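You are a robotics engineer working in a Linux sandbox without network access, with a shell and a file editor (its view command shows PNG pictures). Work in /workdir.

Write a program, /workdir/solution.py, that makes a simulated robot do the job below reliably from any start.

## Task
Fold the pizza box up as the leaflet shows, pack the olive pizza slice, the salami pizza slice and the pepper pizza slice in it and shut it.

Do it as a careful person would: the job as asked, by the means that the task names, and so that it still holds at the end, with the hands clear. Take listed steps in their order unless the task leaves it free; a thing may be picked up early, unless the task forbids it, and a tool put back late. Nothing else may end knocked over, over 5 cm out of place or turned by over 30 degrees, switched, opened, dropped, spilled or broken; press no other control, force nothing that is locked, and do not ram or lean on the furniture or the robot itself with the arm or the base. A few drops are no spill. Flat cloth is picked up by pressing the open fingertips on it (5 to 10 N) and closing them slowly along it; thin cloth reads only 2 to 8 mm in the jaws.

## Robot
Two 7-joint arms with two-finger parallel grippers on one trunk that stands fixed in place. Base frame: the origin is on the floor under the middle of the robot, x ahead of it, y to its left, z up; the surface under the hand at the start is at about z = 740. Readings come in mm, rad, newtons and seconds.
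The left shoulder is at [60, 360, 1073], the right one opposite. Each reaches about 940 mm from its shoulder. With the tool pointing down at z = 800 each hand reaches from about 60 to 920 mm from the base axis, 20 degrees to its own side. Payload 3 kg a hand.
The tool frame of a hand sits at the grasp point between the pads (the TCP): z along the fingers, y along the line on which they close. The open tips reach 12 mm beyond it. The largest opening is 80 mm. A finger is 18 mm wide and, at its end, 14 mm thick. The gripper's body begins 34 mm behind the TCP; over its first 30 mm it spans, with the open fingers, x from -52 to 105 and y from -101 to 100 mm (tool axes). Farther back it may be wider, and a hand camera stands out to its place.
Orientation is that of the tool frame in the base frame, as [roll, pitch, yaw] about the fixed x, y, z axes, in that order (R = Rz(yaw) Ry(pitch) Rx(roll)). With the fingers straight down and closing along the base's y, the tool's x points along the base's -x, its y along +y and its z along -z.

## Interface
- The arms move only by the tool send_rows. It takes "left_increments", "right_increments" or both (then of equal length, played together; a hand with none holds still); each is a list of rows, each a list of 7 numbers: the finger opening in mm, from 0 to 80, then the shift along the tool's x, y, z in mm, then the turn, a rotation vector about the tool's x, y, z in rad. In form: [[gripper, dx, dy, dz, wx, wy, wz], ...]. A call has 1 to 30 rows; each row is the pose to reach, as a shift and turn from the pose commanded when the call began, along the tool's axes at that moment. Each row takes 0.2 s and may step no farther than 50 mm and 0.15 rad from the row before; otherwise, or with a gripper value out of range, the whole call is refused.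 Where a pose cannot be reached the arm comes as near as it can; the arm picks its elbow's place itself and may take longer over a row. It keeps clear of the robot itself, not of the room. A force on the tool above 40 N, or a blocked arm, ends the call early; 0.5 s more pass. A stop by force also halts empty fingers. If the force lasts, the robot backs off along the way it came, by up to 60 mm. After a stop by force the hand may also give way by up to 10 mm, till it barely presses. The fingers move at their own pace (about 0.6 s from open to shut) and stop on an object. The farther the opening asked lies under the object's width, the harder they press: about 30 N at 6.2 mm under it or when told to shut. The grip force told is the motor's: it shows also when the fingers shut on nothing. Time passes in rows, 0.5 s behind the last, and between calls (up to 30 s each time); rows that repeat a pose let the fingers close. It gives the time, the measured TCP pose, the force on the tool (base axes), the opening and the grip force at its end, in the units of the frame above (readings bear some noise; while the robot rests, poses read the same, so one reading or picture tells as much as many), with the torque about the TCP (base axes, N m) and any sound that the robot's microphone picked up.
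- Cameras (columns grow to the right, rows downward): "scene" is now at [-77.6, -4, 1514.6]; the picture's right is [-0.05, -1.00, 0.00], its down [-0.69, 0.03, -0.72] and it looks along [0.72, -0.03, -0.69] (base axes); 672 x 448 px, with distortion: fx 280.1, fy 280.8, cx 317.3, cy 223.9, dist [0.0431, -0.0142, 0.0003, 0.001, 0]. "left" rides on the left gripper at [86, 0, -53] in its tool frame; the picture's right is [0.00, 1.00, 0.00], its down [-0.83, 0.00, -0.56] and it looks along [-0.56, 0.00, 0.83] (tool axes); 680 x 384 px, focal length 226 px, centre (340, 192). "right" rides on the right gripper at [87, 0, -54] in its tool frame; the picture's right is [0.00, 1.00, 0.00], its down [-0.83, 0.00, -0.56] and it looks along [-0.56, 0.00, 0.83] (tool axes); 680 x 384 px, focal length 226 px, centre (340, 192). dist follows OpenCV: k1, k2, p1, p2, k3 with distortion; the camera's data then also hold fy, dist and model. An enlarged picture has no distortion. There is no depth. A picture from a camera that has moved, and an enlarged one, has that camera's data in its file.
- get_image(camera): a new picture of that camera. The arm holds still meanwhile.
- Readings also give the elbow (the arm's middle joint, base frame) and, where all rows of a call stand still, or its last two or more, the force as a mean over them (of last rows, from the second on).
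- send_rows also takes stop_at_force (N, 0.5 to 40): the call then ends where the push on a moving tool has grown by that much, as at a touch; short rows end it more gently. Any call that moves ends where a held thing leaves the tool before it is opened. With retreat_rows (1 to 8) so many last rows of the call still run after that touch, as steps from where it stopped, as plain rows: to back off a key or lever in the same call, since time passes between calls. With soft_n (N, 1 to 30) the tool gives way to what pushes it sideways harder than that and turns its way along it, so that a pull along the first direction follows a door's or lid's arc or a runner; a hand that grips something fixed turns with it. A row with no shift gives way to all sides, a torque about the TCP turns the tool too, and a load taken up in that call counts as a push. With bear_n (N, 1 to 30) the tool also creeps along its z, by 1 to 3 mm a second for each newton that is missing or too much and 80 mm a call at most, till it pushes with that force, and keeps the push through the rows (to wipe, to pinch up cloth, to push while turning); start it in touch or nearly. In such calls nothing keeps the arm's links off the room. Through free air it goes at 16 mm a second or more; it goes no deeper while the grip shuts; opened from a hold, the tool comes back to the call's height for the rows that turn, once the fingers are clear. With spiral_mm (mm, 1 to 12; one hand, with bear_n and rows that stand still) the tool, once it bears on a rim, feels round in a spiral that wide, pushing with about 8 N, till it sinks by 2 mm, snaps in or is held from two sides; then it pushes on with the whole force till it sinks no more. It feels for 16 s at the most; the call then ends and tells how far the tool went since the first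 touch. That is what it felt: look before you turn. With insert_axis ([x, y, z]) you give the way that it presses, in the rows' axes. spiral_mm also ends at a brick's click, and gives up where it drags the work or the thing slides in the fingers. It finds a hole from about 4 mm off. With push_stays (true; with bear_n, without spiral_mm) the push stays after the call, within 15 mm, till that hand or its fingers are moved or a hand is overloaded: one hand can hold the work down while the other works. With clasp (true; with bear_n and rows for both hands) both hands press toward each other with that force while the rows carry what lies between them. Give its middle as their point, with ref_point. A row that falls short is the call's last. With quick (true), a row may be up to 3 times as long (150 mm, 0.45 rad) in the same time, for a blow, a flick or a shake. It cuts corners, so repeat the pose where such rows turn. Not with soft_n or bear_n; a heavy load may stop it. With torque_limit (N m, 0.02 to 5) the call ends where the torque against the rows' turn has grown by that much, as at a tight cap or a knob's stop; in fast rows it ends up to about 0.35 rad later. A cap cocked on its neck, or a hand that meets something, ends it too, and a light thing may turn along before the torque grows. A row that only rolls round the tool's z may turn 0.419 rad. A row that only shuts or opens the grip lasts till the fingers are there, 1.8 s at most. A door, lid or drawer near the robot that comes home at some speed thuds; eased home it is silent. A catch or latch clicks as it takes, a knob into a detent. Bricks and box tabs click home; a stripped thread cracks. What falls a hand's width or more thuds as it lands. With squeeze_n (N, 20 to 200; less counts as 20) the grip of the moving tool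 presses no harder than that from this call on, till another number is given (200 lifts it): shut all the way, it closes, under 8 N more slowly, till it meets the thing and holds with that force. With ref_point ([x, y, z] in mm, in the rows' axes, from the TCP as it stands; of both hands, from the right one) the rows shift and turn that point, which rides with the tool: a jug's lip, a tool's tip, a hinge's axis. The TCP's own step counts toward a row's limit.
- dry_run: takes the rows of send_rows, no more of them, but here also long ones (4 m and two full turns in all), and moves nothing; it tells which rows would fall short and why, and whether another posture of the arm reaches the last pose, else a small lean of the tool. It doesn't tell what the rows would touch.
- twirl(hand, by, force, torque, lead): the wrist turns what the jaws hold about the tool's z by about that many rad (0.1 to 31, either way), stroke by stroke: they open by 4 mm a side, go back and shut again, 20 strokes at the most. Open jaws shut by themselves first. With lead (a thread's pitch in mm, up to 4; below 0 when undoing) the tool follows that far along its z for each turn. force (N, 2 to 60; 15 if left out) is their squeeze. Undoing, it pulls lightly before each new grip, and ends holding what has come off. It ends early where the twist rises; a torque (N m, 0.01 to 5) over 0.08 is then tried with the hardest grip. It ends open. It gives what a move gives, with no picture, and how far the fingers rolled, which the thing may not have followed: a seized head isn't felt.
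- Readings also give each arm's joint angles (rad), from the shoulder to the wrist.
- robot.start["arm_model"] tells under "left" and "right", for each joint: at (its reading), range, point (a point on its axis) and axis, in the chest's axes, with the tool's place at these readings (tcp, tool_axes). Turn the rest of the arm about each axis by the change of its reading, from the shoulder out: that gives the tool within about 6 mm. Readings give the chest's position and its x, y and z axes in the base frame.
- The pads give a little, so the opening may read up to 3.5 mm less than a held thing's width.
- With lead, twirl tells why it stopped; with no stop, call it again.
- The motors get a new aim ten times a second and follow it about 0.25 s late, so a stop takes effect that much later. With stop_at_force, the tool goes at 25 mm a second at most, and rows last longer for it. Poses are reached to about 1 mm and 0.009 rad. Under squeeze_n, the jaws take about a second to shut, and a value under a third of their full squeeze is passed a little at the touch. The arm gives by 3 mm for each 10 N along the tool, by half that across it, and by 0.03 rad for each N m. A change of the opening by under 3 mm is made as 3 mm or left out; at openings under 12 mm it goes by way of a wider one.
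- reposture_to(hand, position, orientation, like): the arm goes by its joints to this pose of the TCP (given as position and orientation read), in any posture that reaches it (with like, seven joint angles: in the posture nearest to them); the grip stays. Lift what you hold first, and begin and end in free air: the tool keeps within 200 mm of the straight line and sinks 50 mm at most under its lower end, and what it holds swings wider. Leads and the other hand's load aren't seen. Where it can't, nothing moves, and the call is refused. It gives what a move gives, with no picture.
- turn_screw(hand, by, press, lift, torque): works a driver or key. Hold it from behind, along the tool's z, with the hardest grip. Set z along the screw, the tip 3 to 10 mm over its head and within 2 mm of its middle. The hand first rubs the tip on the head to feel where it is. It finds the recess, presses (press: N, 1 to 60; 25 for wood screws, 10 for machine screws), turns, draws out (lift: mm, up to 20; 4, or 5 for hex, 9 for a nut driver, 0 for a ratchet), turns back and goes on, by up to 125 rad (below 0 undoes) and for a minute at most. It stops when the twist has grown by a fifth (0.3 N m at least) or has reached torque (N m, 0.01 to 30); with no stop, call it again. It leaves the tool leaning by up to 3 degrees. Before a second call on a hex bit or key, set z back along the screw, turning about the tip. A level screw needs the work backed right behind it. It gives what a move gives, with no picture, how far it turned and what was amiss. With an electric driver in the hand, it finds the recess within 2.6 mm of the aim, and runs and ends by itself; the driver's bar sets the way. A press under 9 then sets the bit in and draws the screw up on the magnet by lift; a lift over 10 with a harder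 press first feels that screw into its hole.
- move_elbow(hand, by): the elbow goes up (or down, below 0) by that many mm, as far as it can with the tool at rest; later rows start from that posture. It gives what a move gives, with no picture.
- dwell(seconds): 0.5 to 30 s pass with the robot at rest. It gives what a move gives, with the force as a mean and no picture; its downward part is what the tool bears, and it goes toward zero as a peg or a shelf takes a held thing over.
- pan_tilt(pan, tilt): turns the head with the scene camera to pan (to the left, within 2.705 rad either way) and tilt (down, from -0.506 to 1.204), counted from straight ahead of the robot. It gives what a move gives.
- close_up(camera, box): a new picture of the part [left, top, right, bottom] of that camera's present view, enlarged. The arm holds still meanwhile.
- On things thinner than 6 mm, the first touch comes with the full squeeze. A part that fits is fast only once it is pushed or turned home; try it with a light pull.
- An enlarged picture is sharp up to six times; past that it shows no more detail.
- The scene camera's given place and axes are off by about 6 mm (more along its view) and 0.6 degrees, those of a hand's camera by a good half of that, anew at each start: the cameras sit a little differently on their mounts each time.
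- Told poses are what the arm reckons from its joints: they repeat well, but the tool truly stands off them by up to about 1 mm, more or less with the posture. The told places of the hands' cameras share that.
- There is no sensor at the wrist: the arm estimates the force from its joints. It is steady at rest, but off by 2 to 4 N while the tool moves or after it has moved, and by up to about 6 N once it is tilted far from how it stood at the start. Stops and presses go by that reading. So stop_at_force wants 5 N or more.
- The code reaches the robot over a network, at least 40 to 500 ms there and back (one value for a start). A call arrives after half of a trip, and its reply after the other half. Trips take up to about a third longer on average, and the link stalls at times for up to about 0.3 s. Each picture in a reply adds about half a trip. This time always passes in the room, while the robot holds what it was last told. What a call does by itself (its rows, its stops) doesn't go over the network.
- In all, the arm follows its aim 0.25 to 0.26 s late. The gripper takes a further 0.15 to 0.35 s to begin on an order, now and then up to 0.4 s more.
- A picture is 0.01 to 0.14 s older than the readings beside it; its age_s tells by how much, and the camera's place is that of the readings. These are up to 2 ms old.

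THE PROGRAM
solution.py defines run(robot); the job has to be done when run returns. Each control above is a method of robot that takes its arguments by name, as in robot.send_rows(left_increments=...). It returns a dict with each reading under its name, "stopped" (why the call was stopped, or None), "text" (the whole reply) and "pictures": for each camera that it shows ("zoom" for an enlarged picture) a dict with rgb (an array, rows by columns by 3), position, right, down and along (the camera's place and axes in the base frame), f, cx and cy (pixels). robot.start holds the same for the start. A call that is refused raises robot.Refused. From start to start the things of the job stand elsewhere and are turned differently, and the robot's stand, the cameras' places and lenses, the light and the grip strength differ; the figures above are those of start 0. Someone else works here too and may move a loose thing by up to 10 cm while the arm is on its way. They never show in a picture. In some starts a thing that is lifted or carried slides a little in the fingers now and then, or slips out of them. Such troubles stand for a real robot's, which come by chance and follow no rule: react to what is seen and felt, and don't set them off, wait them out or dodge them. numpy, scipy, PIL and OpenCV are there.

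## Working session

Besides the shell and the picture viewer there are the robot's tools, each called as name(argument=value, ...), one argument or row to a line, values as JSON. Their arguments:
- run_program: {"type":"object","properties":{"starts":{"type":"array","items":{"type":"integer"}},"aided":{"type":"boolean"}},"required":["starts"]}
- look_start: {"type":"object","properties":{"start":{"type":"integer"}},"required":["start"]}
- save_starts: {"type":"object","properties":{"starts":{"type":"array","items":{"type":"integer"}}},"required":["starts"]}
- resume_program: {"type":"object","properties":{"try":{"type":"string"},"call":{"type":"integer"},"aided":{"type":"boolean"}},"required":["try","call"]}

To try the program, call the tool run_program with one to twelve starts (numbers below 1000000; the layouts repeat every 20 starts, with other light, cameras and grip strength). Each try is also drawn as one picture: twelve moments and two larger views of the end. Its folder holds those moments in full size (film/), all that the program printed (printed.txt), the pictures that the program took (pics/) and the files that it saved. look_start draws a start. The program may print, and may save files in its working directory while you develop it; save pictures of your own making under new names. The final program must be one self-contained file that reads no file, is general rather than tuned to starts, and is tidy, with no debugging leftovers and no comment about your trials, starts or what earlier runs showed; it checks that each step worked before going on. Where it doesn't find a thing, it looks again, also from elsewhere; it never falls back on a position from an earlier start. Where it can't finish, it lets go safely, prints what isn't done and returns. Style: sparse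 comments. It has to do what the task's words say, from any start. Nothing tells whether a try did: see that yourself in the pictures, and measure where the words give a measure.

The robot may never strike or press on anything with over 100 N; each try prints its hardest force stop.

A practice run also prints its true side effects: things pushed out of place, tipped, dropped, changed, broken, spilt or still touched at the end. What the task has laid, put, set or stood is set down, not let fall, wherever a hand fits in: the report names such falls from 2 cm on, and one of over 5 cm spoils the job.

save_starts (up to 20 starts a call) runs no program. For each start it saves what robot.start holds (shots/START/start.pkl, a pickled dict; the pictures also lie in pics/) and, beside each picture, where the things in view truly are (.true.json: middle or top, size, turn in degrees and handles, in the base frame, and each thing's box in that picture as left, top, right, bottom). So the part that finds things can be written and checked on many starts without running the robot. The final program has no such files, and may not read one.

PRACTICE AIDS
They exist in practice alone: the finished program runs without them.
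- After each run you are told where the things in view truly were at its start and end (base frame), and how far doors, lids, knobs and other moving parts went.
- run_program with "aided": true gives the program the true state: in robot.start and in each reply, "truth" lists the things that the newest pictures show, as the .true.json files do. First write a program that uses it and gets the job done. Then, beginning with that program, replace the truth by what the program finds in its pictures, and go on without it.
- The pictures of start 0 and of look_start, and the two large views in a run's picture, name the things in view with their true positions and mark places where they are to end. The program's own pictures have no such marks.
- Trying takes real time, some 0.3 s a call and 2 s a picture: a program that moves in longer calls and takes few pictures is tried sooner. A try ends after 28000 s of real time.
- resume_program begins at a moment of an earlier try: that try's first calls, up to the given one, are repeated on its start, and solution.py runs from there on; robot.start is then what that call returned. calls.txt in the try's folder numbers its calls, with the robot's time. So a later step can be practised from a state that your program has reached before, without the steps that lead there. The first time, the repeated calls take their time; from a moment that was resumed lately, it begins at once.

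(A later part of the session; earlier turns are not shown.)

```bash
cd /workdir && sed -n 305,320p src/d_job.py; cat src/b_see.py src/b_slices.py
```

```text
                return
            self.hold('right', 88)
            held = self.arms.aim['right'][0]
            tipped = [(held + self.way(203 - 203 * cos(a), 0, 203 * sin(a)), None, 0) for a in arc(0, 18, 3)]
            p, R, _ = shovel(13)
            self.arms.go(left=[(p + self.way(0, 40, 110), R, 80), (p + self.way(0, 40, 60), R, 80)])
            self.arms.go(right=tipped)
            self.arms.go(left=[(p + self.way(0, 40, 0), R, 80), (p, R, 80)], step=12)
            self.arms.go(right=tipped[::-1] + [(held, None, 0)])
            self.arms.go(left=[shovel(a) for a in [*arc(13, 88, 5), *arc(88, 30, 10)]])
            self.arms.go(left=[self.arms.lifted('left', 0), (self.arms.aim['left'][0] + self.way(0, 45, 0), None, 80),
                               self.at(vec(-10, 230, 150), DOWN, 70)], step=20)
            self.state['front'] = 37
            self.look({'front': 16, 'top': 3, ('ear', 1, 1): 5, ('ear', -1, 1): 5, FAR: 3}, ['left'])
        raise Failed('the front wall does not come up')



# ---------------------------------------------------------------- seeing

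class View:
    """A picture with its camera, corrected by the mount error found for that camera."""

    def __init__(self, picture, mount, blockers=()):
        self.picture, self.mount, self.blockers = picture, mount, blockers
        self.rgb = picture['rgb']
        self.told = np.column_stack([picture[k] for k in ('right', 'down', 'along')])
        self.light = cv2.GaussianBlur(np.log(self.rgb.mean(2, dtype=np.float32) + 20), (0, 0), .8)
        self.maps = {}

    @property
    def eye(self):
        return self.picture['position'] + self.told @ self.mount[:3]

    @property
    def axes(self):
        return self.told @ cv2.Rodrigues(np.radians(self.mount[3:]))[0]

    def project(self, points):
        c = (points - self.eye) @ self.axes
        xy = c[..., :2] / np.maximum(c[..., 2:], 1)
        p = self.picture
        if 'dist' in p:
            r2 = np.minimum((xy ** 2).sum(-1, keepdims=True), 3)
            xy = xy * (1 + p['dist'][0] * r2 + p['dist'][1] * r2 ** 2)
        return xy * (p['f'], p.get('fy', p['f'])) + (p['cx'] - .5, p['cy'] - .5)

    def inside(self, uv, margin=6):
        return (uv > margin).all(-1) & (uv < vec(*self.light.shape[::-1]) - margin - 1).all(-1)

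    def sample(self, image, uv):
        uv = uv.astype(np.float32)
        return cv2.remap(image, uv[..., 0], uv[..., 1], cv2.INTER_LINEAR, borderMode=cv2.BORDER_REPLICATE)

    def plan(self, image, xs, ys, z):
        """The picture laid out on a level plane, rows along x."""
        return self.sample(image, self.project(np.stack(np.broadcast_arrays(xs[:, None], ys[None], z), -1)))

    def clear(self, points):
        """Which points no arm hides."""
        ok = np.ones(len(points), bool)
        ray = points - self.eye
        for a, b, radius in self.blockers:
            balls = np.linspace(a, b, int(np.linalg.norm(b - a) / (.6 * radius)) + 2) - self.eye
            k = np.clip(ray @ balls.T / (ray ** 2).sum(1)[:, None], 0, 1)
            ok &= (np.linalg.norm(k[..., None] * ray[:, None] - balls, axis=2) > radius).all(1)
        return ok

    def steps(self, spread):
        """For twelve directions, where the picture darkens that way within `spread` pixels."""
        if 0 not in self.maps:
            gx, gy = (cv2.Sobel(self.light, cv2.CV_32F, *d) / -8 for d in ((1, 0), (0, 1)))
            size = np.hypot(gx, gy)
            along = [gx * float(cos(a)) + gy * float(sin(a)) for a in range(0, 360, 30)]
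            self.maps[0] = np.array([np.clip(g * 16 - .15, 0, 1) * (g > .9 * size) for g in along], np.float32)
        if spread not in self.maps:
            disc = cv2.getStructuringElement(cv2.MORPH_ELLIPSE, (2 * spread + 1,) * 2)
            self.maps[spread] = np.array([cv2.blur(cv2.dilate(m, disc), (3, 3)) for m in self.maps[0]])
        return self.maps[spread]

    def response(self, uv, normal, either, spread):
        way = np.round(np.degrees(np.arctan2(normal[:, 1], normal[:, 0])) / 30).astype(int)
        ok = self.inside(uv, 1)
        u, v = np.moveaxis(np.round(uv * ok[..., None]).astype(int), -1, 0)
        maps = self.steps(spread)
        return np.where(ok, np.maximum(maps[way % 12, v, u], maps[(way + 6 * either) % 12, v, u]), .3)


class Outline:
    """The card's edges that a view should show in a given state.

    The picture darkens along an edge's normal; cut edges show as dark strips. Where `either`
    is set, the face may be in shade and the step may go either way.
    """

    def __init__(self, view, state):
        self.view = view
        R, t = self.panels(state)
        point = np.einsum('nij,nj->ni', R[OWNER], POINT) + t[OWNER]
        tangent, out = (np.einsum('nij,nj->ni', R[OWNER], v) for v in (TANGENT, OUTWARD))
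        face = FACE[:, None] * R[OWNER, :, 2]
        sight = unit(view.eye - point)
        across = unit(np.cross(tangent, sight))
        across *= np.sign((across * out).sum(1))[:, None]
        scale = np.linalg.norm(view.project(point + across) - view.project(point), axis=1)
        width = 2 * HALF * scale * (face * across).sum(1)
        strip = ((out * sight).sum(1) > 0) & (abs(width) > .8)
        lit = face[:, 2] > .95
        behind = (across * np.einsum('nij,nj->ni', R[PARENT], OUTWARD)).sum(1)
        ok = np.where(FACE == 0, behind < -.1, (face * sight).sum(1) > 0) & ((across * out).sum(1) > .1)
        ok |= strip & (face[:, 2] > -.95)
        across[strip] *= -np.sign(width[strip, None])
        offset = HALF * np.where(FACE[:, None] == 0, across, face)
        point += offset
        uv = view.project(point)
        along = view.project(point + tangent) - uv
        normal = unit(along[:, ::-1] * (1, -1))
        normal *= np.sign(((view.project(point + across) - uv) * normal).sum(1))[:, None]
        keep = np.flatnonzero(ok & view.inside(uv) & (np.linalg.norm(along, axis=1) > .2))
        keep = keep[view.clear(point[keep])]
        for k, name in enumerate(NAMES):
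            start, way = (point[keep] - t[k]) @ R[k], sight[keep] @ R[k]
            reach = (HALF - start[:, 2]) / np.where(abs(way[:, 2]) < 1e-3, 1e-3, way[:, 2])
            inward, limit = BORDERS[name]
            hit = ((start + reach[:, None] * way) @ inward.T > limit - 1).all(1)
            keep = keep[~(hit & (reach > 1) & (OWNER[keep] != k) & (PARENT[keep] != k))]
        self.owner, self.uv, self.normal, self.point, self.scale, self.either = (
            a[keep] for a in (OWNER, uv, normal, point, scale, ~strip & ~lit))
        self.local = POINT[keep] + np.einsum('nji,nj->ni', R[self.owner], offset[keep])

    def snap(self, reach):
        """Offset along each normal to the likeliest step, and whether there is one."""
        at = np.arange(-reach - 1, reach + 1.1, .5)
        line = self.uv[:, None] + at[:, None] * self.normal[:, None]
        side = self.normal[:, None, ::-1] * (1.3, -1.3)
        profile = sum(self.view.sample(self.view.light, line + k * side) for k in (-1, 0, 1)) / 3
        fall, at = profile[:, :-2] - profile[:, 2:], at[2:-2]
        fall[self.either] = abs(fall[self.either])
        a, b, c = fall[:, :-2], fall[:, 1:-1], fall[:, 2:]
        merit = (b >= a) * (b > c) * (b > .014) * np.minimum(b, .09) * np.exp(-(at / reach) ** 2)
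        best = np.arange(len(line)), merit.argmax(1)
        return at[best[1]] + .25 * (a - c)[best] / np.minimum((a - 2 * b + c)[best], -1e-6), merit[best] > 0

    @staticmethod
    def panels(state):
        return (np.array(column) for column in zip(*map(stand(state).get, NAMES)))

    def slide(self, state):
        """How far each edge point moves along its normal in another state."""
        R, t = self.panels(state)
        uv = self.view.project(np.einsum('nij,nj->ni', R[self.owner], self.local) + t[self.owner])
        return ((uv - self.uv) * self.normal).sum(1)


def search_pose(view, state, reach, turn, step):
    """The best place of the card, taken as rigid, on a grid round its present one."""
    edges = Outline(view, state)
    if len(edges.uv) < 20:
        return state
    every = slice(None, None, max(len(edges.uv) // 180, 1))
    middle = edges.point.mean(0)
    points, normal, either = edges.point[every] - middle, edges.normal[every], edges.either[every]
    grid = np.arange(-reach, reach + step / 2, step)
    shifts = np.stack(np.broadcast_arrays(grid[:, None], grid[None], 0), -1).reshape(-1, 3)
    spread = int(np.ceil(.6 * step * np.median(edges.scale)))
    best = -1, 0, shifts[0]
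    for a in np.linspace(-turn, turn, 2 * int(turn / (.3 * step)) + 3):
        Q = rot(EZ, a)
        uv = view.project(points @ Q.T + middle + shifts[:, None])
        score = view.response(uv, normal @ Q[:2, :2], either, spread).mean(1)
        score -= .02 * ((shifts ** 2).sum(1) / reach ** 2 + (a / turn) ** 2)
        if score.max() > best[0]:
            best = score.max(), a, shifts[score.argmax()]
    _, a, shift = best
    x, y, _ = rot(EZ, a) @ (vec(state['x'], state['y'], TABLE) - middle) + middle + shift
    return {**state, 'x': x, 'y': y, 'yaw': state['yaw'] + a}


def search_angle(views, state, name, reach):
    """The crease angle, within reach of the expected one, that the pictures bear out best."""
    def score(a):
        edges = [Outline(view, {**state, name: state[name] + a}) for view in views]
        return sum((e.view.response(e.uv, e.normal, e.either, 2) - .4).sum() for e in edges) - 2.5 * (a / reach) ** 2

    step = 1 if name in ('back', 'lid') else 3
    return {**state, name: state[name] + max(np.arange(-reach, reach + step / 2, step), key=score)}


def refine(views, state, expected, doubt, mounts=(), reaches=(6, 4, 3, 2, 2)):
    """Robust fit of the state to the edges; mounts lists (mount error, its doubt) to be fitted along."""
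    state, free = dict(state), list(doubt)
    weight = 1 / np.concatenate([list(doubt.values()), *[d for _, d in mounts]]) ** 2
    for reach in reaches:
        H = np.diag(weight)
        g = weight * np.concatenate([[expected[k] - state[k] for k in free], *[-m for m, _ in mounts]])
        for view in views:
            edges = Outline(view, state)
            if len(edges.uv) < 3:
                continue
            offset, found = edges.snap(reach)
            J = [edges.slide({**state, k: state[k] + .1}) * 10 for k in free]
            for mount, _ in mounts:
                for i in range(6):
                    mount[i] += .1
                    J.append(edges.slide(state) * 10)
                    mount[i] -= .1
            J = np.array(J)
            w = found / (1 + (offset / (.4 * reach)) ** 2) ** 2 / (1 + edges.scale ** 2)
            H += (J * w) @ J.T
            g += (J * w) @ offset
        change = np.linalg.solve(H, g)
        for k, d in zip(free, change):
            state[k] += d
        for (mount, _), d in zip(mounts, change[len(free):].reshape(-1, 6)):
            mount += d
    return state, dict(zip(free, np.sqrt(np.diag(np.linalg.inv(H)))))


def agreement(views, state):
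    """Share and number of the expected edge points that the pictures show."""
    hits = []
    for view in views:
        edges = Outline(view, state)
        if len(edges.uv):
            offset, found = edges.snap(3)
            hits.extend(found & (abs(offset) < .8 + edges.scale))
    return np.mean(hits) if hits else 0, sum(hits)


def table_edge(views, state):
    """x of the table's near edge: the one straight step that all views agree on."""
    xs, ys = np.arange(400., 640), np.arange(-420., 260, 4)
    points = np.stack(np.broadcast_arrays(xs[:, None], ys[None], TABLE), -1)
    R, t = stand(state)['base']
    local = (points - t) @ R
    bare = (abs(local[..., 0]) > 158) | (abs(local[..., 1] + 92) > 315)
    total = np.zeros(len(xs))
    for view in views:
        step = np.gradient(view.plan(view.light, xs, ys, TABLE), axis=0)
        seen = bare & view.inside(view.project(points))
        total += [min(abs(np.median(row[ok])), .06) if ok.sum() > 12 else 0 for row, ok in zip(step, seen)]
    return xs[np.convolve(total, np.hanning(7), 'same').argmax()]


KINDS = ('olive', 'salami', 'pepper')
SLICE = vec(52, 24, 7)  # half its length, width and height
SLICE_Z = TABLE + 11


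def disc(size):
    return cv2.getStructuringElement(cv2.MORPH_ELLIPSE, (size, size))


def oblong(points):
    """Middle, heading, length and width of the smallest rectangle round the points."""
    middle, (a, b), heading = cv2.minAreaRect(np.asarray(points, np.float32))
    return vec(*middle, SLICE_Z), heading + 90 * (b > a), max(a, b), min(a, b)


def slice_corners(middle, heading):
    return (2 * np.indices((2, 2, 2)).reshape(3, -1).T - 1) * SLICE @ rot(EZ, heading).T + middle


def food_colours(view, points):
    """Red and green at a grid of points, against the picture's grey, and where the colour is that of pizza."""
    grey = np.median(view.rgb[::4, ::4], (0, 1))
    r, g, b = np.moveaxis((view.sample(view.rgb, view.project(points)) + 12.) / (grey + 12), -1, 0).astype(np.float32)
    return r, g, np.maximum(r, g) > 1.45 * b


def find_slices(view, around, reach):
    """kind -> (middle, heading) of the slices that the view shows whole within reach of a place."""
    xs, ys = (np.arange(-reach, reach) + c for c in around[:2])
    points = np.stack(np.broadcast_arrays(xs[:, None], ys[None], SLICE_Z), -1)
    r, g, food = food_colours(view, points)
    food = np.uint8(food & view.inside(view.project(points), 1))
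    cv2.drawContours(food, cv2.findContours(food, cv2.RETR_EXTERNAL, cv2.CHAIN_APPROX_SIMPLE)[0], -1, 1, -1)
    food = cv2.morphologyEx(food, cv2.MORPH_OPEN, disc(9))
    toppings = np.zeros((3, *food.shape), np.uint8)
    toppings[1] = cv2.morphologyEx(np.uint8(g < .55 * r) & food, cv2.MORPH_OPEN, disc(11))
    dark = np.uint8(r < .72 * cv2.morphologyEx(r, cv2.MORPH_CLOSE, disc(15))) & cv2.erode(food, disc(5))
    count, marks, stats, _ = cv2.connectedComponentsWithStats(dark)
    for i in range(1, count):
        mark = marks == i
        if stats[i, 4] > 25 and stats[i, 2:4].max() < 25 and g[mark].sum() > .6 * r[mark].sum():
            length, width = oblong(np.argwhere(mark))[2:]
            toppings[2 if length > 1.8 * width else 0, mark] = 1
    count, blobs = cv2.connectedComponents(food)
    found = {}
    for blob in range(1, count):
        here = toppings & (blobs == blob)
        shares = here.sum((1, 2)) / (400, 1100, 350)
        kinds = np.flatnonzero(shares > max(.45 * shares.max(), .2))
        gaps = [cv2.distanceTransform(1 - here[k], cv2.DIST_L2, 3) for k in kinds]
        for k, gap in zip(kinds, gaps):
            middle, heading, length, width = oblong(np.argwhere((blobs == blob) & (gap <= np.min(gaps, 0))) + (xs[0], ys[0]))
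            rays = slice_corners(middle, heading) - view.eye
            shown = oblong((view.eye + rays * (SLICE_Z - view.eye[2]) / rays[:, 2:])[:, :2])
            if abs(length - shown[2]) < 16 and abs(width - shown[3]) < 12:
                found[KINDS[k]] = 2 * middle - shown[0], heading
    return found


def overlap(a, b, margin):
    a, b = ((tuple(middle[:2]), tuple(2 * SLICE[:2] + margin), heading) for middle, heading in (a, b))
    return cv2.rotatedRectangleIntersection(a, b)[0] != cv2.INTERSECT_NONE


def food_frame(camera, pitch=0, roll=0):
    """Fingers down and the camera towards that heading, then leant."""
    return frame(-EZ, vec(cos(camera), sin(camera), 0)) @ rot(EY, pitch) @ rot(EX, roll)


def grasp_plan(middle, heading, offsets=(0, 10)):
    """The plainest left-hand grasp of a slice that is within reach: TCP and (camera heading, pitch, roll)."""
    shoulder = vec(*SHOULDER['left'])
    outward = np.degrees(np.arctan2(*(middle - shoulder)[1::-1]))
    plans = []
    for turn in (heading + vec(0, 180) - outward + 20) % 360 - 20:
        camera, side = outward + turn, np.sign(cos(turn))
        for pitch, roll, offset in product(side * np.arange(0, 21 + 5 * side, 2.5), (0, -2.5, 2.5, -5, 5), offsets):
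            p = middle + (-side * offset * cos(camera), -side * offset * sin(camera), 9 + .1 * abs(pitch) + .4 * abs(roll))
            z = food_frame(camera, pitch, roll)[:, 2]
            wrist = p - 207 * z - shoulder
            if turn < 288 and np.hypot(wrist @ z, np.linalg.norm(np.cross(wrist, z)) - 88) < 714:
                plans.append((abs(pitch) + 3 * abs(roll) + 1.5 * offset + .04 * abs(camera - 135), p, vec(camera, pitch, roll)))
    return min(plans, key=lambda plan: plan[0])[1:] if plans else None
```

```bash
cd /workdir && cat dev/hooks.py dev/build.py; ls runs/056_start0; cat runs/056_start0/log.txt | cut -c1-260 | tail -70
```

```text
# ---- dev hooks
import pickle, time, traceback
from PIL import Image
np.set_printoptions(precision=1, suppress=True, linewidth=220)
TN = {'front': 'front wall', 'top': 'wall top', 'inner': 'inner wall', 'back': 'back wall', 'lid': 'lid', 'flap': 'lid flap'}
for s_, n_ in ((-1, 'right'), (1, 'left')):
    TN['side', s_] = n_ + ' side'; TN['wing', s_] = n_ + ' lid wing'; TN['ear', s_, 1] = n_ + ' front ear'; TN['ear', s_, -1] = n_ + ' back ear'
def ab(k): return k if isinstance(k, str) else k[0][0] + ('n' if k[1] < 0 else 'f') + ('' if len(k) < 3 else 'F' if k[2] > 0 else 'B')
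class Spy:
    def __init__(s, robot): s.r = robot; s.start = robot.start; s.Refused = robot.Refused; s.T = {}; s.n = 0; s.log = open('log.txt', 'w'); s.k = 0
    def __getattr__(s, name):
        def f(**kw):
            r = getattr(s.r, name)(**kw); s.n += 1
            for t in r.get('truth') or []: s.T[t['name'].replace('pizza box ', '')] = t
            if name == 'send_rows':
                s.say('  mv', [(h[0], len(kw[h + '_increments']), vec(*r[h + '_position']), vec(*r[h + '_ft_force']), r[h + '_finger_gap']) for h in HANDS if h + '_increments' in kw], r['time_s'])
            if r.get('stopped'): s.say('   stop:', r['stopped'][:90], loud='left the tool' not in r['stopped'])
            for line in r.get('text', '').split('\n'):
                if 'out of reach' in line or line.startswith('heard'): s.say('   !', line.replace('out of reach, approached as far as the arm can', 'OOR')[:170], loud=True)
            return r
        return f
    def say(s, *a, loud=False):
        t = ' '.join(map(str, a)).replace('array', ''); s.log.write(f'[{s.n}] {t}\n'); s.log.flush()
        if loud: print(t)
_view, _look = Workplace.view, Workplace.look
def view(self, camera, around=None):
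    v = _view(self, camera, around); self.robot.__dict__.setdefault('views', []).append((camera, v)); return v
def look(self, doubts=None, cameras=(), **kw):
    R = self.robot; R.T = {}; R.views = []; before = dict(self.state); t0 = time.process_time(); err = None
    try: out = _look(self, doubts, cameras, **kw)
    except Failed as e: err = e
    R.k += 1; s = self.state; T = R.T
    pickle.dump(dict(views=[(c, {**v.picture, 'rgb': cv2.imencode('.png', v.rgb)[1]}, v.mount.copy(), v.blockers) for c, v in R.views], before=before, after=dict(s), doubts=doubts, truth=T, holder=self.holder, kw=kw), open(f'look{R.k:03d}.pkl', 'wb'))
    t = T.get('pizza box'); d = f"d=({s['x'] - t['centre'][0]:.1f},{s['y'] - t['centre'][1]:.1f},{(s['yaw'] - t['yaw']) % 360 - 180:.1f}) tilt={t.get('tilt')}" if t else ''
    ang = ' '.join(f"{ab(k)}={s[k]:.0f}" + (f"/{T[TN[k]]['now']:.0f}" if TN[k] in T else '') for k in NAMES[1:] if abs(s[k]) > 3 or abs(T.get(TN[k], {}).get('now', 0)) > 3)
    bad = err or any(TN[k] in T and abs(T[TN[k]]['now'] - s[k]) > (4 if k in ('back', 'lid') else 8) for k in NAMES[1:])
    R.say(f"L{R.k} {sys._getframe(1).f_code.co_name} ({s['x']:.0f},{s['y']:.0f},{s['yaw']:.0f}) {d} ok={self.share:.2f} n={len(R.views)} {ang} {time.process_time() - t0:.1f}s", 'LOST' if err else '', loud=LOUD > 1 or (LOUD and bad))
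    if err: raise err
    return out
import sys
def probe(self, tag, cams=None):
    R = self.robot
    if not PROBE: return
    R.T = {}; st = sys._getframe(1).f_code.co_name; R.p = R.__dict__.get('p', 0) + 1
    if not any(p in (st, tag) for p in PROBE): return
    for c in cams or (['left'] if 'front' in st else ['right', 'scene']):
        v = self.close_up() if c == 'scene' else self.view(c); Image.fromarray(v.rgb).save(f'p{R.p}{c[0]}.png')
    T = R.T; Q, t = stand(self.state)['base']; b = T.get('pizza box')
    R.say(f'  P{R.p} {tag}', f"box{(vec(*b['centre']) - t) @ Q}" if b else '', ' '.join(f"{ab(k)}={T[TN[k]]['now']:.0f}" for k in NAMES[1:] if abs(T.get(TN[k], {}).get('now', 0)) > 3 and st != 'lay' and (st != 'shut' or k in ('back', 'lid') or k[0] == 'wing' or k[0] == 'ear' and k[2] < 0)),
          *[f"{k[0]}{(vec(*T[k + ' pizza slice']['centre']) - t) @ Q}" for k in KINDS if st == 'lay' and k + ' pizza slice' in T], *[f"|{h[0]}{(self.arms.pose(h)[0] + 12 * self.arms.pose(h)[1][:, 2] - t) @ Q} F{self.arms.force(h) @ Q} g{self.arms.gap(h)}/{self.arms.reading[h + '_finger_force']}" for h in HANDS if h != self.holder and (st != 'shut' or h == 'right')], f"tilt={b.get('tilt')}" if b else '', loud=True)
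_fs = find_slices
def find_slices(view, around, reach):
    f = _fs(view, around, reach); R = SPY[0]; R.f = R.__dict__.get('f', 0) + 1; T = {k: R.T.get(k + ' pizza slice') for k in KINDS}
    pickle.dump(dict(pic={**view.picture, 'rgb': cv2.imencode('.png', view.rgb)[1]}, mount=view.mount, around=around, reach=reach, truth=T), open(f'sl{R.f:03d}.pkl', 'wb'))
    R.say(f'S{R.f}', sys._getframe(1).f_code.co_name, *[f"{k[0]}{m[:2] - T[k]['centre'][:2]}{(h - T[k]['yaw'] + 90) % 180 - 90:.0f}" if T[k] else f'{k[0]}@{m[:2]}' for k, (m, h) in f.items()], loud=LOUD > 1)
    return f
SPY = []
Workplace.probe = probe
Workplace.view, Workplace.look = view, look
def run(robot):
    robot = Spy(robot); job = Job(robot); SPY.append(robot)
    if RESUME:
        d = pickle.load(open(RESUME, 'rb')); aim = d.pop('aim'); wide = d.pop('wide'); job.__dict__.update(d); job.wide = View(wide, job.mounts['scene'])
        job.arms.aim = aim
    for name in STAGES:
        try:
            if DIRECT: getattr(job, name)()
            else: attempt(job, getattr(job, name))
        except Exception as e:
            print('ABORT', name, repr(e), [(f.name, f.lineno) for f in traceback.extract_tb(e.__traceback__)][1:], job.arms.reading['left_joint angles'], job.arms.reading['right_joint angles'])
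            if job.wide: Image.fromarray(job.close_up().rgb).save('abort.png')
            return
        job.arms.reading = robot.dwell(seconds=.5)
        pickle.dump({**{k: v for k, v in job.__dict__.items() if k not in ('robot', 'arms', 'wide')}, 'aim': job.arms.aim, 'wide': job.wide.picture}, open(f'ck_{name}.pkl', 'wb'))
        robot.say(f'== {name} t={job.arms.reading["time_s"]:.0f} n={robot.n}' + (f' edge={job.edge}' if name == 'survey' else ''), loud=LOUD > 1 or name == STAGES[-1])
# usage: build.py "stage stage" [loud] [run stage]   |   build.py final
import os, sys, glob, py_compile
core = ''.join(open(f).read() for f in sorted(glob.glob('/workdir/src/*.py')))
if sys.argv[1] != 'final':
    a = sys.argv[1:]; res = None
    ALL = 'survey fold_near_side fold_far_side fold_front_ears raise_front roll_front fold_back_ears raise_lid fold_flap fold_wings pack shut'.split()
    st = a[0].split()
    direct = not a[0].endswith('+'); a[0] = a[0].rstrip('+')
    if ':' in a[0]: i, j = a[0].split(':'); st = ALL[ALL.index(i) if i else 0:ALL.index(j) + 1 if j else None]
    if len(a) > 2:
        run = glob.glob(f'/workdir/runs/{a[2]}*')[0]; res = f'{run}/ck_{a[3]}.pkl'
        calls = [l for l in open(run + '/calls.txt') if 'dwell' in l]; print(run, [l.split()[0] for l in calls], [l.split()[2] for l in open(run + '/log.txt') if '] ==' in l])
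    core += open('/workdir/dev/hooks.py').read() + f'STAGES = {st}\nLOUD = {a[1] if len(a) > 1 else 2}\nRESUME = {res!r}\nDIRECT = {direct}\nPROBE = {os.environ.get("PROBE", "").split()}\n'
open('/workdir/solution.py', 'w').write(core); py_compile.compile('/workdir/solution.py', doraise=True)
abort.png
calls.txt
ck_fold_flap.pkl
ck_fold_wings.pkl
ck_pack.pkl
ck_raise_lid.pkl
film
film.png
log.txt
look001.pkl
look002.pkl
look003.pkl
look004.pkl
look005.pkl
look006.pkl
look007.pkl
look008.pkl
look009.pkl
look010.pkl
look011.pkl
look012.pkl
look013.pkl
look014.pkl
look015.pkl
p10r.png
p10s.png
p11r.png
p11s.png
p12r.png
p12s.png
p13r.png
p13s.png
p14r.png
p14s.png
p15r.png
p15s.png
p16r.png
p16s.png
p17r.png
p17s.png
p1l.png
p1s.png
p2l.png
p2s.png
p3r.png
p3s.png
p7s.png
p8r.png
p8s.png
p9r.png
p9s.png
pics
printed.txt
sl001.pkl
sl002.pkl
sl003.pkl
sl004.pkl
sl005.pkl
sl006.pkl
sl007.pkl
sl008.pkl
sl009.pkl
sl010.pkl
sl011.pkl
sl012.pkl
sl013.pkl
sl014.pkl
solution.py
[55]   mv [('l', 10, ([602.8, -50.8, 828.1]), ([-0.8,  0. ,  0.8]), 42.8)] 426.9
[57]   mv [('l', 1, ([602.4, -51.6, 816.2]), ([-0.7, -1.1, -0.4]), 42.8)] 428.9
[58]   mv [('l', 15, ([601.9, -52. , 790.8]), ([-1.6, -1.7, -0.1]), 52.7)] 433.1
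[59]   mv [('l', 3, ([602.3, -51.4, 891.9]), ([-1.7, -1.5,  0. ]), 52.7)] 434.4
[61] L9 pack (662,-52,-90) d=(3.0,-0.8,-0.0) tilt=0 ok=0.90 n=1 front=93 top=80 inner=97 back=27 lid=13/13 flap=96/94 sn=89/89 wn=51/52 enF=90 enB=90/89 sf=90/90 wf=50/52 efF=90 efB=90/90 0.3s 
[62] S5 slices s[ 1.6 -2.1]0 p[ 1.1 -2.1]0
[63] S6 slices o[ 2.2 -0.5]0
[64]   mv [('l', 14, ([749.4, 188.9, 870.9]), ([-0.9, -0.7,  0.5]), 65.9)] 442.5
[65] S7 take s[0.3 0.8]0 p[-0.4  0.5]0
[66]   mv [('l', 2, ([748.4, 192. , 805.1]), ([-0.8, -1.2,  0.8]), 65.9)] 444.8
[67] S8 take s[0.2 0.5]0 p[-0.7  0.3]0
[68]   mv [('l', 9, ([748.1, 191.2, 759.5]), ([-2. , -0.9,  1.6]), 43.0)] 448.4
[68]    stop: stopped in row 9 (left hand): the held thing left the tool; the commanded pose is now the 
[69]   mv [('l', 1, ([748.1, 191.2, 759.5]), ([-1.7, -0.9,  1.5]), 42.8)] 449.3
[70]   mv [('l', 5, ([748. , 192. , 828.2]), ([-1.6, -0.5, -0.3]), 42.8)] 451.1
[71] L10 pack (662,-52,-90) d=(2.7,-0.7,-0.0) tilt=0 ok=0.90 n=1 front=93/90 top=81/81 inner=97/98 back=27/27 lid=13 flap=97 sn=89/89 wn=51/52 enF=90/90 enB=90/89 sf=90 wf=50/52 efF=90/90 efB=90 0.3s 
[72]   mv [('l', 18, ([691.7, -91.6, 828.3]), ([-1.4, -1. , -0.1]), 42.8)] 455.9
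[74]   mv [('l', 1, ([691.9, -92.1, 816.6]), ([-0.9, -0.9, -0.1]), 42.8)] 457.2
[75]   mv [('l', 15, ([691.9, -92.2, 791.3]), ([-1.4, -0.9, -0.2]), 52.9)] 461.3
[76]   mv [('l', 3, ([691.4, -91.7, 890.9]), ([-0.1, -1. ,  0. ]), 52.9)] 462.6
[78] L11 pack (662,-52,-90) d=(2.9,-0.8,-0.0) tilt=0 ok=0.89 n=1 front=93 top=80 inner=97 back=27 lid=13/13 flap=97/94 sn=89/89 wn=51/52 enF=90 enB=90/89 sf=91/90 wf=50/52 efF=90 efB=90/90 0.3s 
[79] S9 slices p[ 1.1 -1.9]0
[80] S10 slices o[ 5.7 -2. ]0 s[ 0.5 -0.8]0
[81]   mv [('l', 15, ([831.9, 174.6, 871. ]), ([-0.7, -1.6,  0.7]), 65.9)] 471.0
[82] S11 take p[0.3 0.7]0
[83]   mv [('l', 2, ([830.9, 177.7, 805.1]), ([-0.6, -0.7,  1.7]), 65.9)] 472.4
[84] S12 take p[-0.2  0.8]0
[85]   mv [('l', 9, ([830.6, 178.3, 760.4]), ([-0.9, -0.1, -0.7]), 38.0)] 476.1
[85]    stop: stopped in row 8 (left hand): the held thing left the tool; the commanded pose is now the 
[86]   mv [('l', 1, ([830.8, 178.3, 760.4]), ([-1.6, -0.2,  1.7]), 38.2)] 478.0
[87]   mv [('l', 5, ([831.2, 177.8, 828.2]), ([-0.5, -2.4, -0.3]), 44.3)] 479.8
[88] L12 pack (662,-52,-90) d=(2.8,-0.7,-0.0) tilt=0 ok=0.90 n=1 front=93/90 top=81/81 inner=97/98 back=27 lid=13 flap=97 sn=89/89 wn=51 enF=90/90 enB=90/89 sf=91/90 wf=50/52 efF=90/90 efB=90 0.3s 
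[89]   mv [('l', 18, ([692.5, -11.6, 827.5]), ([-1. , -0.8, -0.5]), 43.7)] 484.6
[91]   mv [('l', 1, ([692.5, -12.4, 816.4]), ([-0.4, -1.7,  0.3]), 43.7)] 485.9
[92]   mv [('l', 15, ([692.7, -11.9, 790.8]), ([-0.8, -1.5,  0.1]), 52.7)] 490.1
[93]   mv [('l', 3, ([692.6, -11.1, 891. ]), ([-1.6, -1.5,  0. ]), 52.7)] 491.4
[95] L13 pack (662,-52,-90) d=(2.9,-0.8,-0.0) tilt=0 ok=0.91 n=1 front=93 top=80 inner=97 back=27 lid=13/13 flap=97/94 sn=89/89 wn=51/52 enF=90 enB=89/89 sf=91/90 wf=50/52 efF=90 efB=90/90 0.3s 
[96] S13 slices
[97] S14 slices o[ 5.7 -2.1]1 s[ 0.5 -0.3]0 p[ 0.5 -0.9]0
[98] == pack t=497 n=98
[99] L14 shut (662,-52,-90) d=(2.9,-0.8,-0.0) tilt=0 ok=0.91 n=1 front=93 top=80 inner=97 back=27 lid=13/13 flap=97/94 sn=89/89 wn=50/52 enF=90 enB=90/89 sf=91/90 wf=50/52 efF=90 efB=90/90 0.5s 
[100]   mv [('l', 9, ([406.3, 118.8, 884.1]), ([-1.6, -1.4,  0.2]), 29.7), ('r', 9, ([ 405.7, -222.2,  884.1]), ([0.5, 0.2, 0.2]), 29.9)] 500.3
[101]   mv [('l', 11, ([412.4,  74.3, 891.9]), ([-1.4,  3.8,  1.1]), 29.0), ('r', 11, ([ 412.6, -177.8,  892.6]), ([ 0.2, -6.2, -0.9]), 29.0)] 503.2
[102]   P7 in box[-0.8 -2.9  1. ] back=27 lid=12 wn=94 enB=89 wf=95 efB=90 |r[ 124.  -250.6  140.9] F[ 6.2  0.2 -0.9] g29.0/0.0 tilt=0
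[103]   mv [('l', 14, ([412. ,  61.9, 880.2]), ([-4. ,  4. , -0.6]), 0.0), ('r', 14, ([ 411.6, -165.1,  881.1]), ([-0.4, -4.8, -1.4]), 0.0)] 507.3
[104]   mv [('l', 9, ([470.2,  62.1, 919.7]), ([-3.9,  4.3, -1.5]), 0.0), ('r', 9, ([ 470.3, -165.4,  920.3]), ([-1.9, -5.1,  0.2]), 0.0)] 509.8
[106]   P8 (40, 22, 0) box[-0.8  2.1  2. ] back=44 lid=15 wn=93 enB=89 wf=93 efB=90 |r[ 103.5 -192.9  174.1] F[ 5.1 -1.9  0.2] g0.0/23.4 tilt=0
[107]   mv [('l', 8, ([525.8,  62.4, 934.4]), ([-5.2,  4.1, -1.8]), 0.0), ('r', 8, ([ 525.8, -165.4,  935.3]), ([-0.7, -6.4,  0.4]), 0.0)] 513.0
[109]   P9 (50, 30, 0) box[0.2 4.1 1. ] back=55 lid=21 wn=93 enB=89 wf=93 efB=90 |r[ 103.4 -138.   189.3] F[ 6.4 -0.7  0.4] g0.0/23.7 tilt=0
[110]   mv [('l', 7, ([580.2,  62.3, 933.2]), ([-5.2,  3.3,  0. ]), 0.0), ('r', 7, ([ 580.1, -166.3,  933.8]), ([-2.9, -6.5,  1. ]), 0.0)] 516.1
[112]   P10 (60, 37, 0) box[0.2 4.1 2. ] back=64 lid=30 wn=93 enB=89 wf=92 efB=90 |r[104.3 -84.2 188. ] F[ 6.5 -2.9  1. ] g0.0/23.6 tilt=0
[113]   mv [('l', 6, ([621.5,  62.2, 923.1]), ([-3.7,  3.5, -1.4]), 0.0), ('r', 6, ([ 621.4, -165.6,  923.5]), ([-0.9, -7.5, -0.7]), 0.0)] 518.9
[115]   P11 (70, 40, 0) box[0.2 4.1 1. ] back=73 lid=34 wn=92 enB=89 wf=93 efB=90 |r[103.6 -43.4 177.9] F[ 7.5 -0.9 -0.7] g0.0/23.4 tilt=0
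[116]   mv [('l', 5, ([657.2,  62. , 905.6]), ([-4. ,  4.9,  0.2]), 0.0), ('r', 5, ([ 657.2, -166.1,  905.8]), ([-0.4, -5.7,  0.2]), 0.0)] 521.5
[118]   P12 (80, 42, 0) box[0.2 4.1 1. ] lid=38 wn=92 enB=89 wf=92 efB=90 |r[104.1  -7.9 160.4] F[ 5.7 -0.4  0.2] g0.0/23.0 tilt=0
[119]   mv [('l', 5, ([684.8,  62.2, 888. ]), ([-4.2,  2.8, -1.2]), 0.0), ('r', 5, ([ 684.7, -165.5,  887.9]), ([-1.9, -7.9,  0.8]), 0.0)] 524.1
[121]   P13 (88, 43, 3) box[0.2 6.1 1. ] lid=38 wn=92 enB=90 wf=93 efB=90 |r[103.4  19.4 142.7] F[ 7.9 -1.9  0.8] g0.0/23.0 tilt=0
[122]   mv [('l', 3, ([705.6,  62.4, 879.2]), ([-5.5,  4.3,  0.7]), 0.0), ('r', 3, ([ 705.1, -166.1,  879.4]), ([-0.9, -4.1, -1.3]), 0.0)] 526.5
[124]   P14 (90, 45, 15) box[ 0.2 20.1  1. ] lid=42 wn=92 enB=90 wf=92 efB=90 |r[104.   39.7 134.3] F[ 4.1 -0.9 -1.3] g0.0/23.0 tilt=0
[125]   mv [('l', 3, ([721.4,  62. , 865.1]), ([-4.9,  3.2,  0.2]), 0.0), ('r', 3, ([ 720.7, -166.3,  865.1]), ([-0.5, -6.2, -2.8]), 0.0)] 528.7
[127]   P15 (90, 51, 22) box[ 0.2 26.1  1. ] lid=48 wn=92 wf=92 |r[104.2  55.1 120.1] F[ 6.2 -0.5 -2.8] g0.0/23.0 tilt=0
[128]   mv [('l', 3, ([733.1,  62.6, 847.6]), ([-3.4,  2. , -0.9]), 0.0), ('r', 3, ([ 732.6, -166.5,  847.5]), ([-2.9, -7.1, -1.3]), 0.0)] 531.0
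[130]   P16 (90, 58, 25) box[ 0.2 30.1  1. ] lid=56 wn=91 wf=92 |r[104.4  66.8 102.6] F[ 7.1 -2.9 -1.3] g0.0/23.6 tilt=0
[131]   mv [('l', 3, ([741.2,  62.5, 826.4]), ([-3.5,  3.2, -0.1]), 0.0), ('r', 3, ([ 740.5, -166.1,  826.2]), ([-0.9, -4.2, -0.3]), 0.0)] 533.3
[133]   P17 (90, 66, 26) box[ 0.2 31.1  1. ] lid=64 wn=92 wf=92 |r[104.   74.6  81.5] F[ 4.2 -0.9 -0.3] g0.0/22.9 tilt=0
[134]   mv [('l', 13, ([741. , 110.8, 895. ]), ([-4.1, -0.3, -1.7]), 0.0), ('r', 13, ([ 740.2, -215.4,  894.6]), ([-2. , -1.9, -0.5]), 0.0)] 537.5
[137] L15 shut (695,-52,-90) d=(2.5,-0.4,-0.0) tilt=0 ok=0.94 n=1 front=93 top=80 inner=97 back=89 lid=65 flap=97 sn=90 wn=88/87 enF=90 enB=90/90 sf=90/90 wf=88/88 efF=90 efB=90/90 0.5s 
[138]   mv [('r', 14, ([734. , -52.1, 900.8]), ([ 0.4, -0.4,  0. ]), 0.0)] 548.4
[139]   mv [('r', 25, ([765.7, -49.5, 844. ]), ([1.1, 1.1, 3.3]), 4.1)] 553.5
[139]    stop: stopped in row 22 (right hand): the force on the tool passed its limit at 46 N (the readin
```

```bash
cd /workdir; python3 dev/build.py "shut:shut" 2 056 pack; python3 dev/mont.py - p17s p17r abort; cat dev/mont.py
```

```text
/workdir/runs/056_start0 ['15', '30', '49', '72', '82', '111', '148', '167', '176', '190', '246'] ['raise_lid', 'fold_flap', 'fold_wings', 'pack']
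import sys, glob
from PIL import Image
run = sorted(glob.glob('/workdir/runs/*'))[-1] if sys.argv[1] == '-' else glob.glob('/workdir/runs/' + sys.argv[1] + '*')[0]
ims = [Image.open(f'{run}/{n}.png').convert('RGB') for n in sys.argv[2:]]
c = 1 if len(ims) == 1 else 2 if len(ims) <= 4 else 3
w = {1: 900, 2: 600, 3: 448}[c]; h = w * 2 // 3
m = Image.new('RGB', (c * w, -(-len(ims) // c) * h))
for i, im in enumerate(ims):
    k = min(w / im.width, h / im.height); m.paste(im.resize((int(im.width * k), int(im.height * k)), Image.LANCZOS), (i % c * w, i // c * h))
m.save('/workdir/m.png')
```

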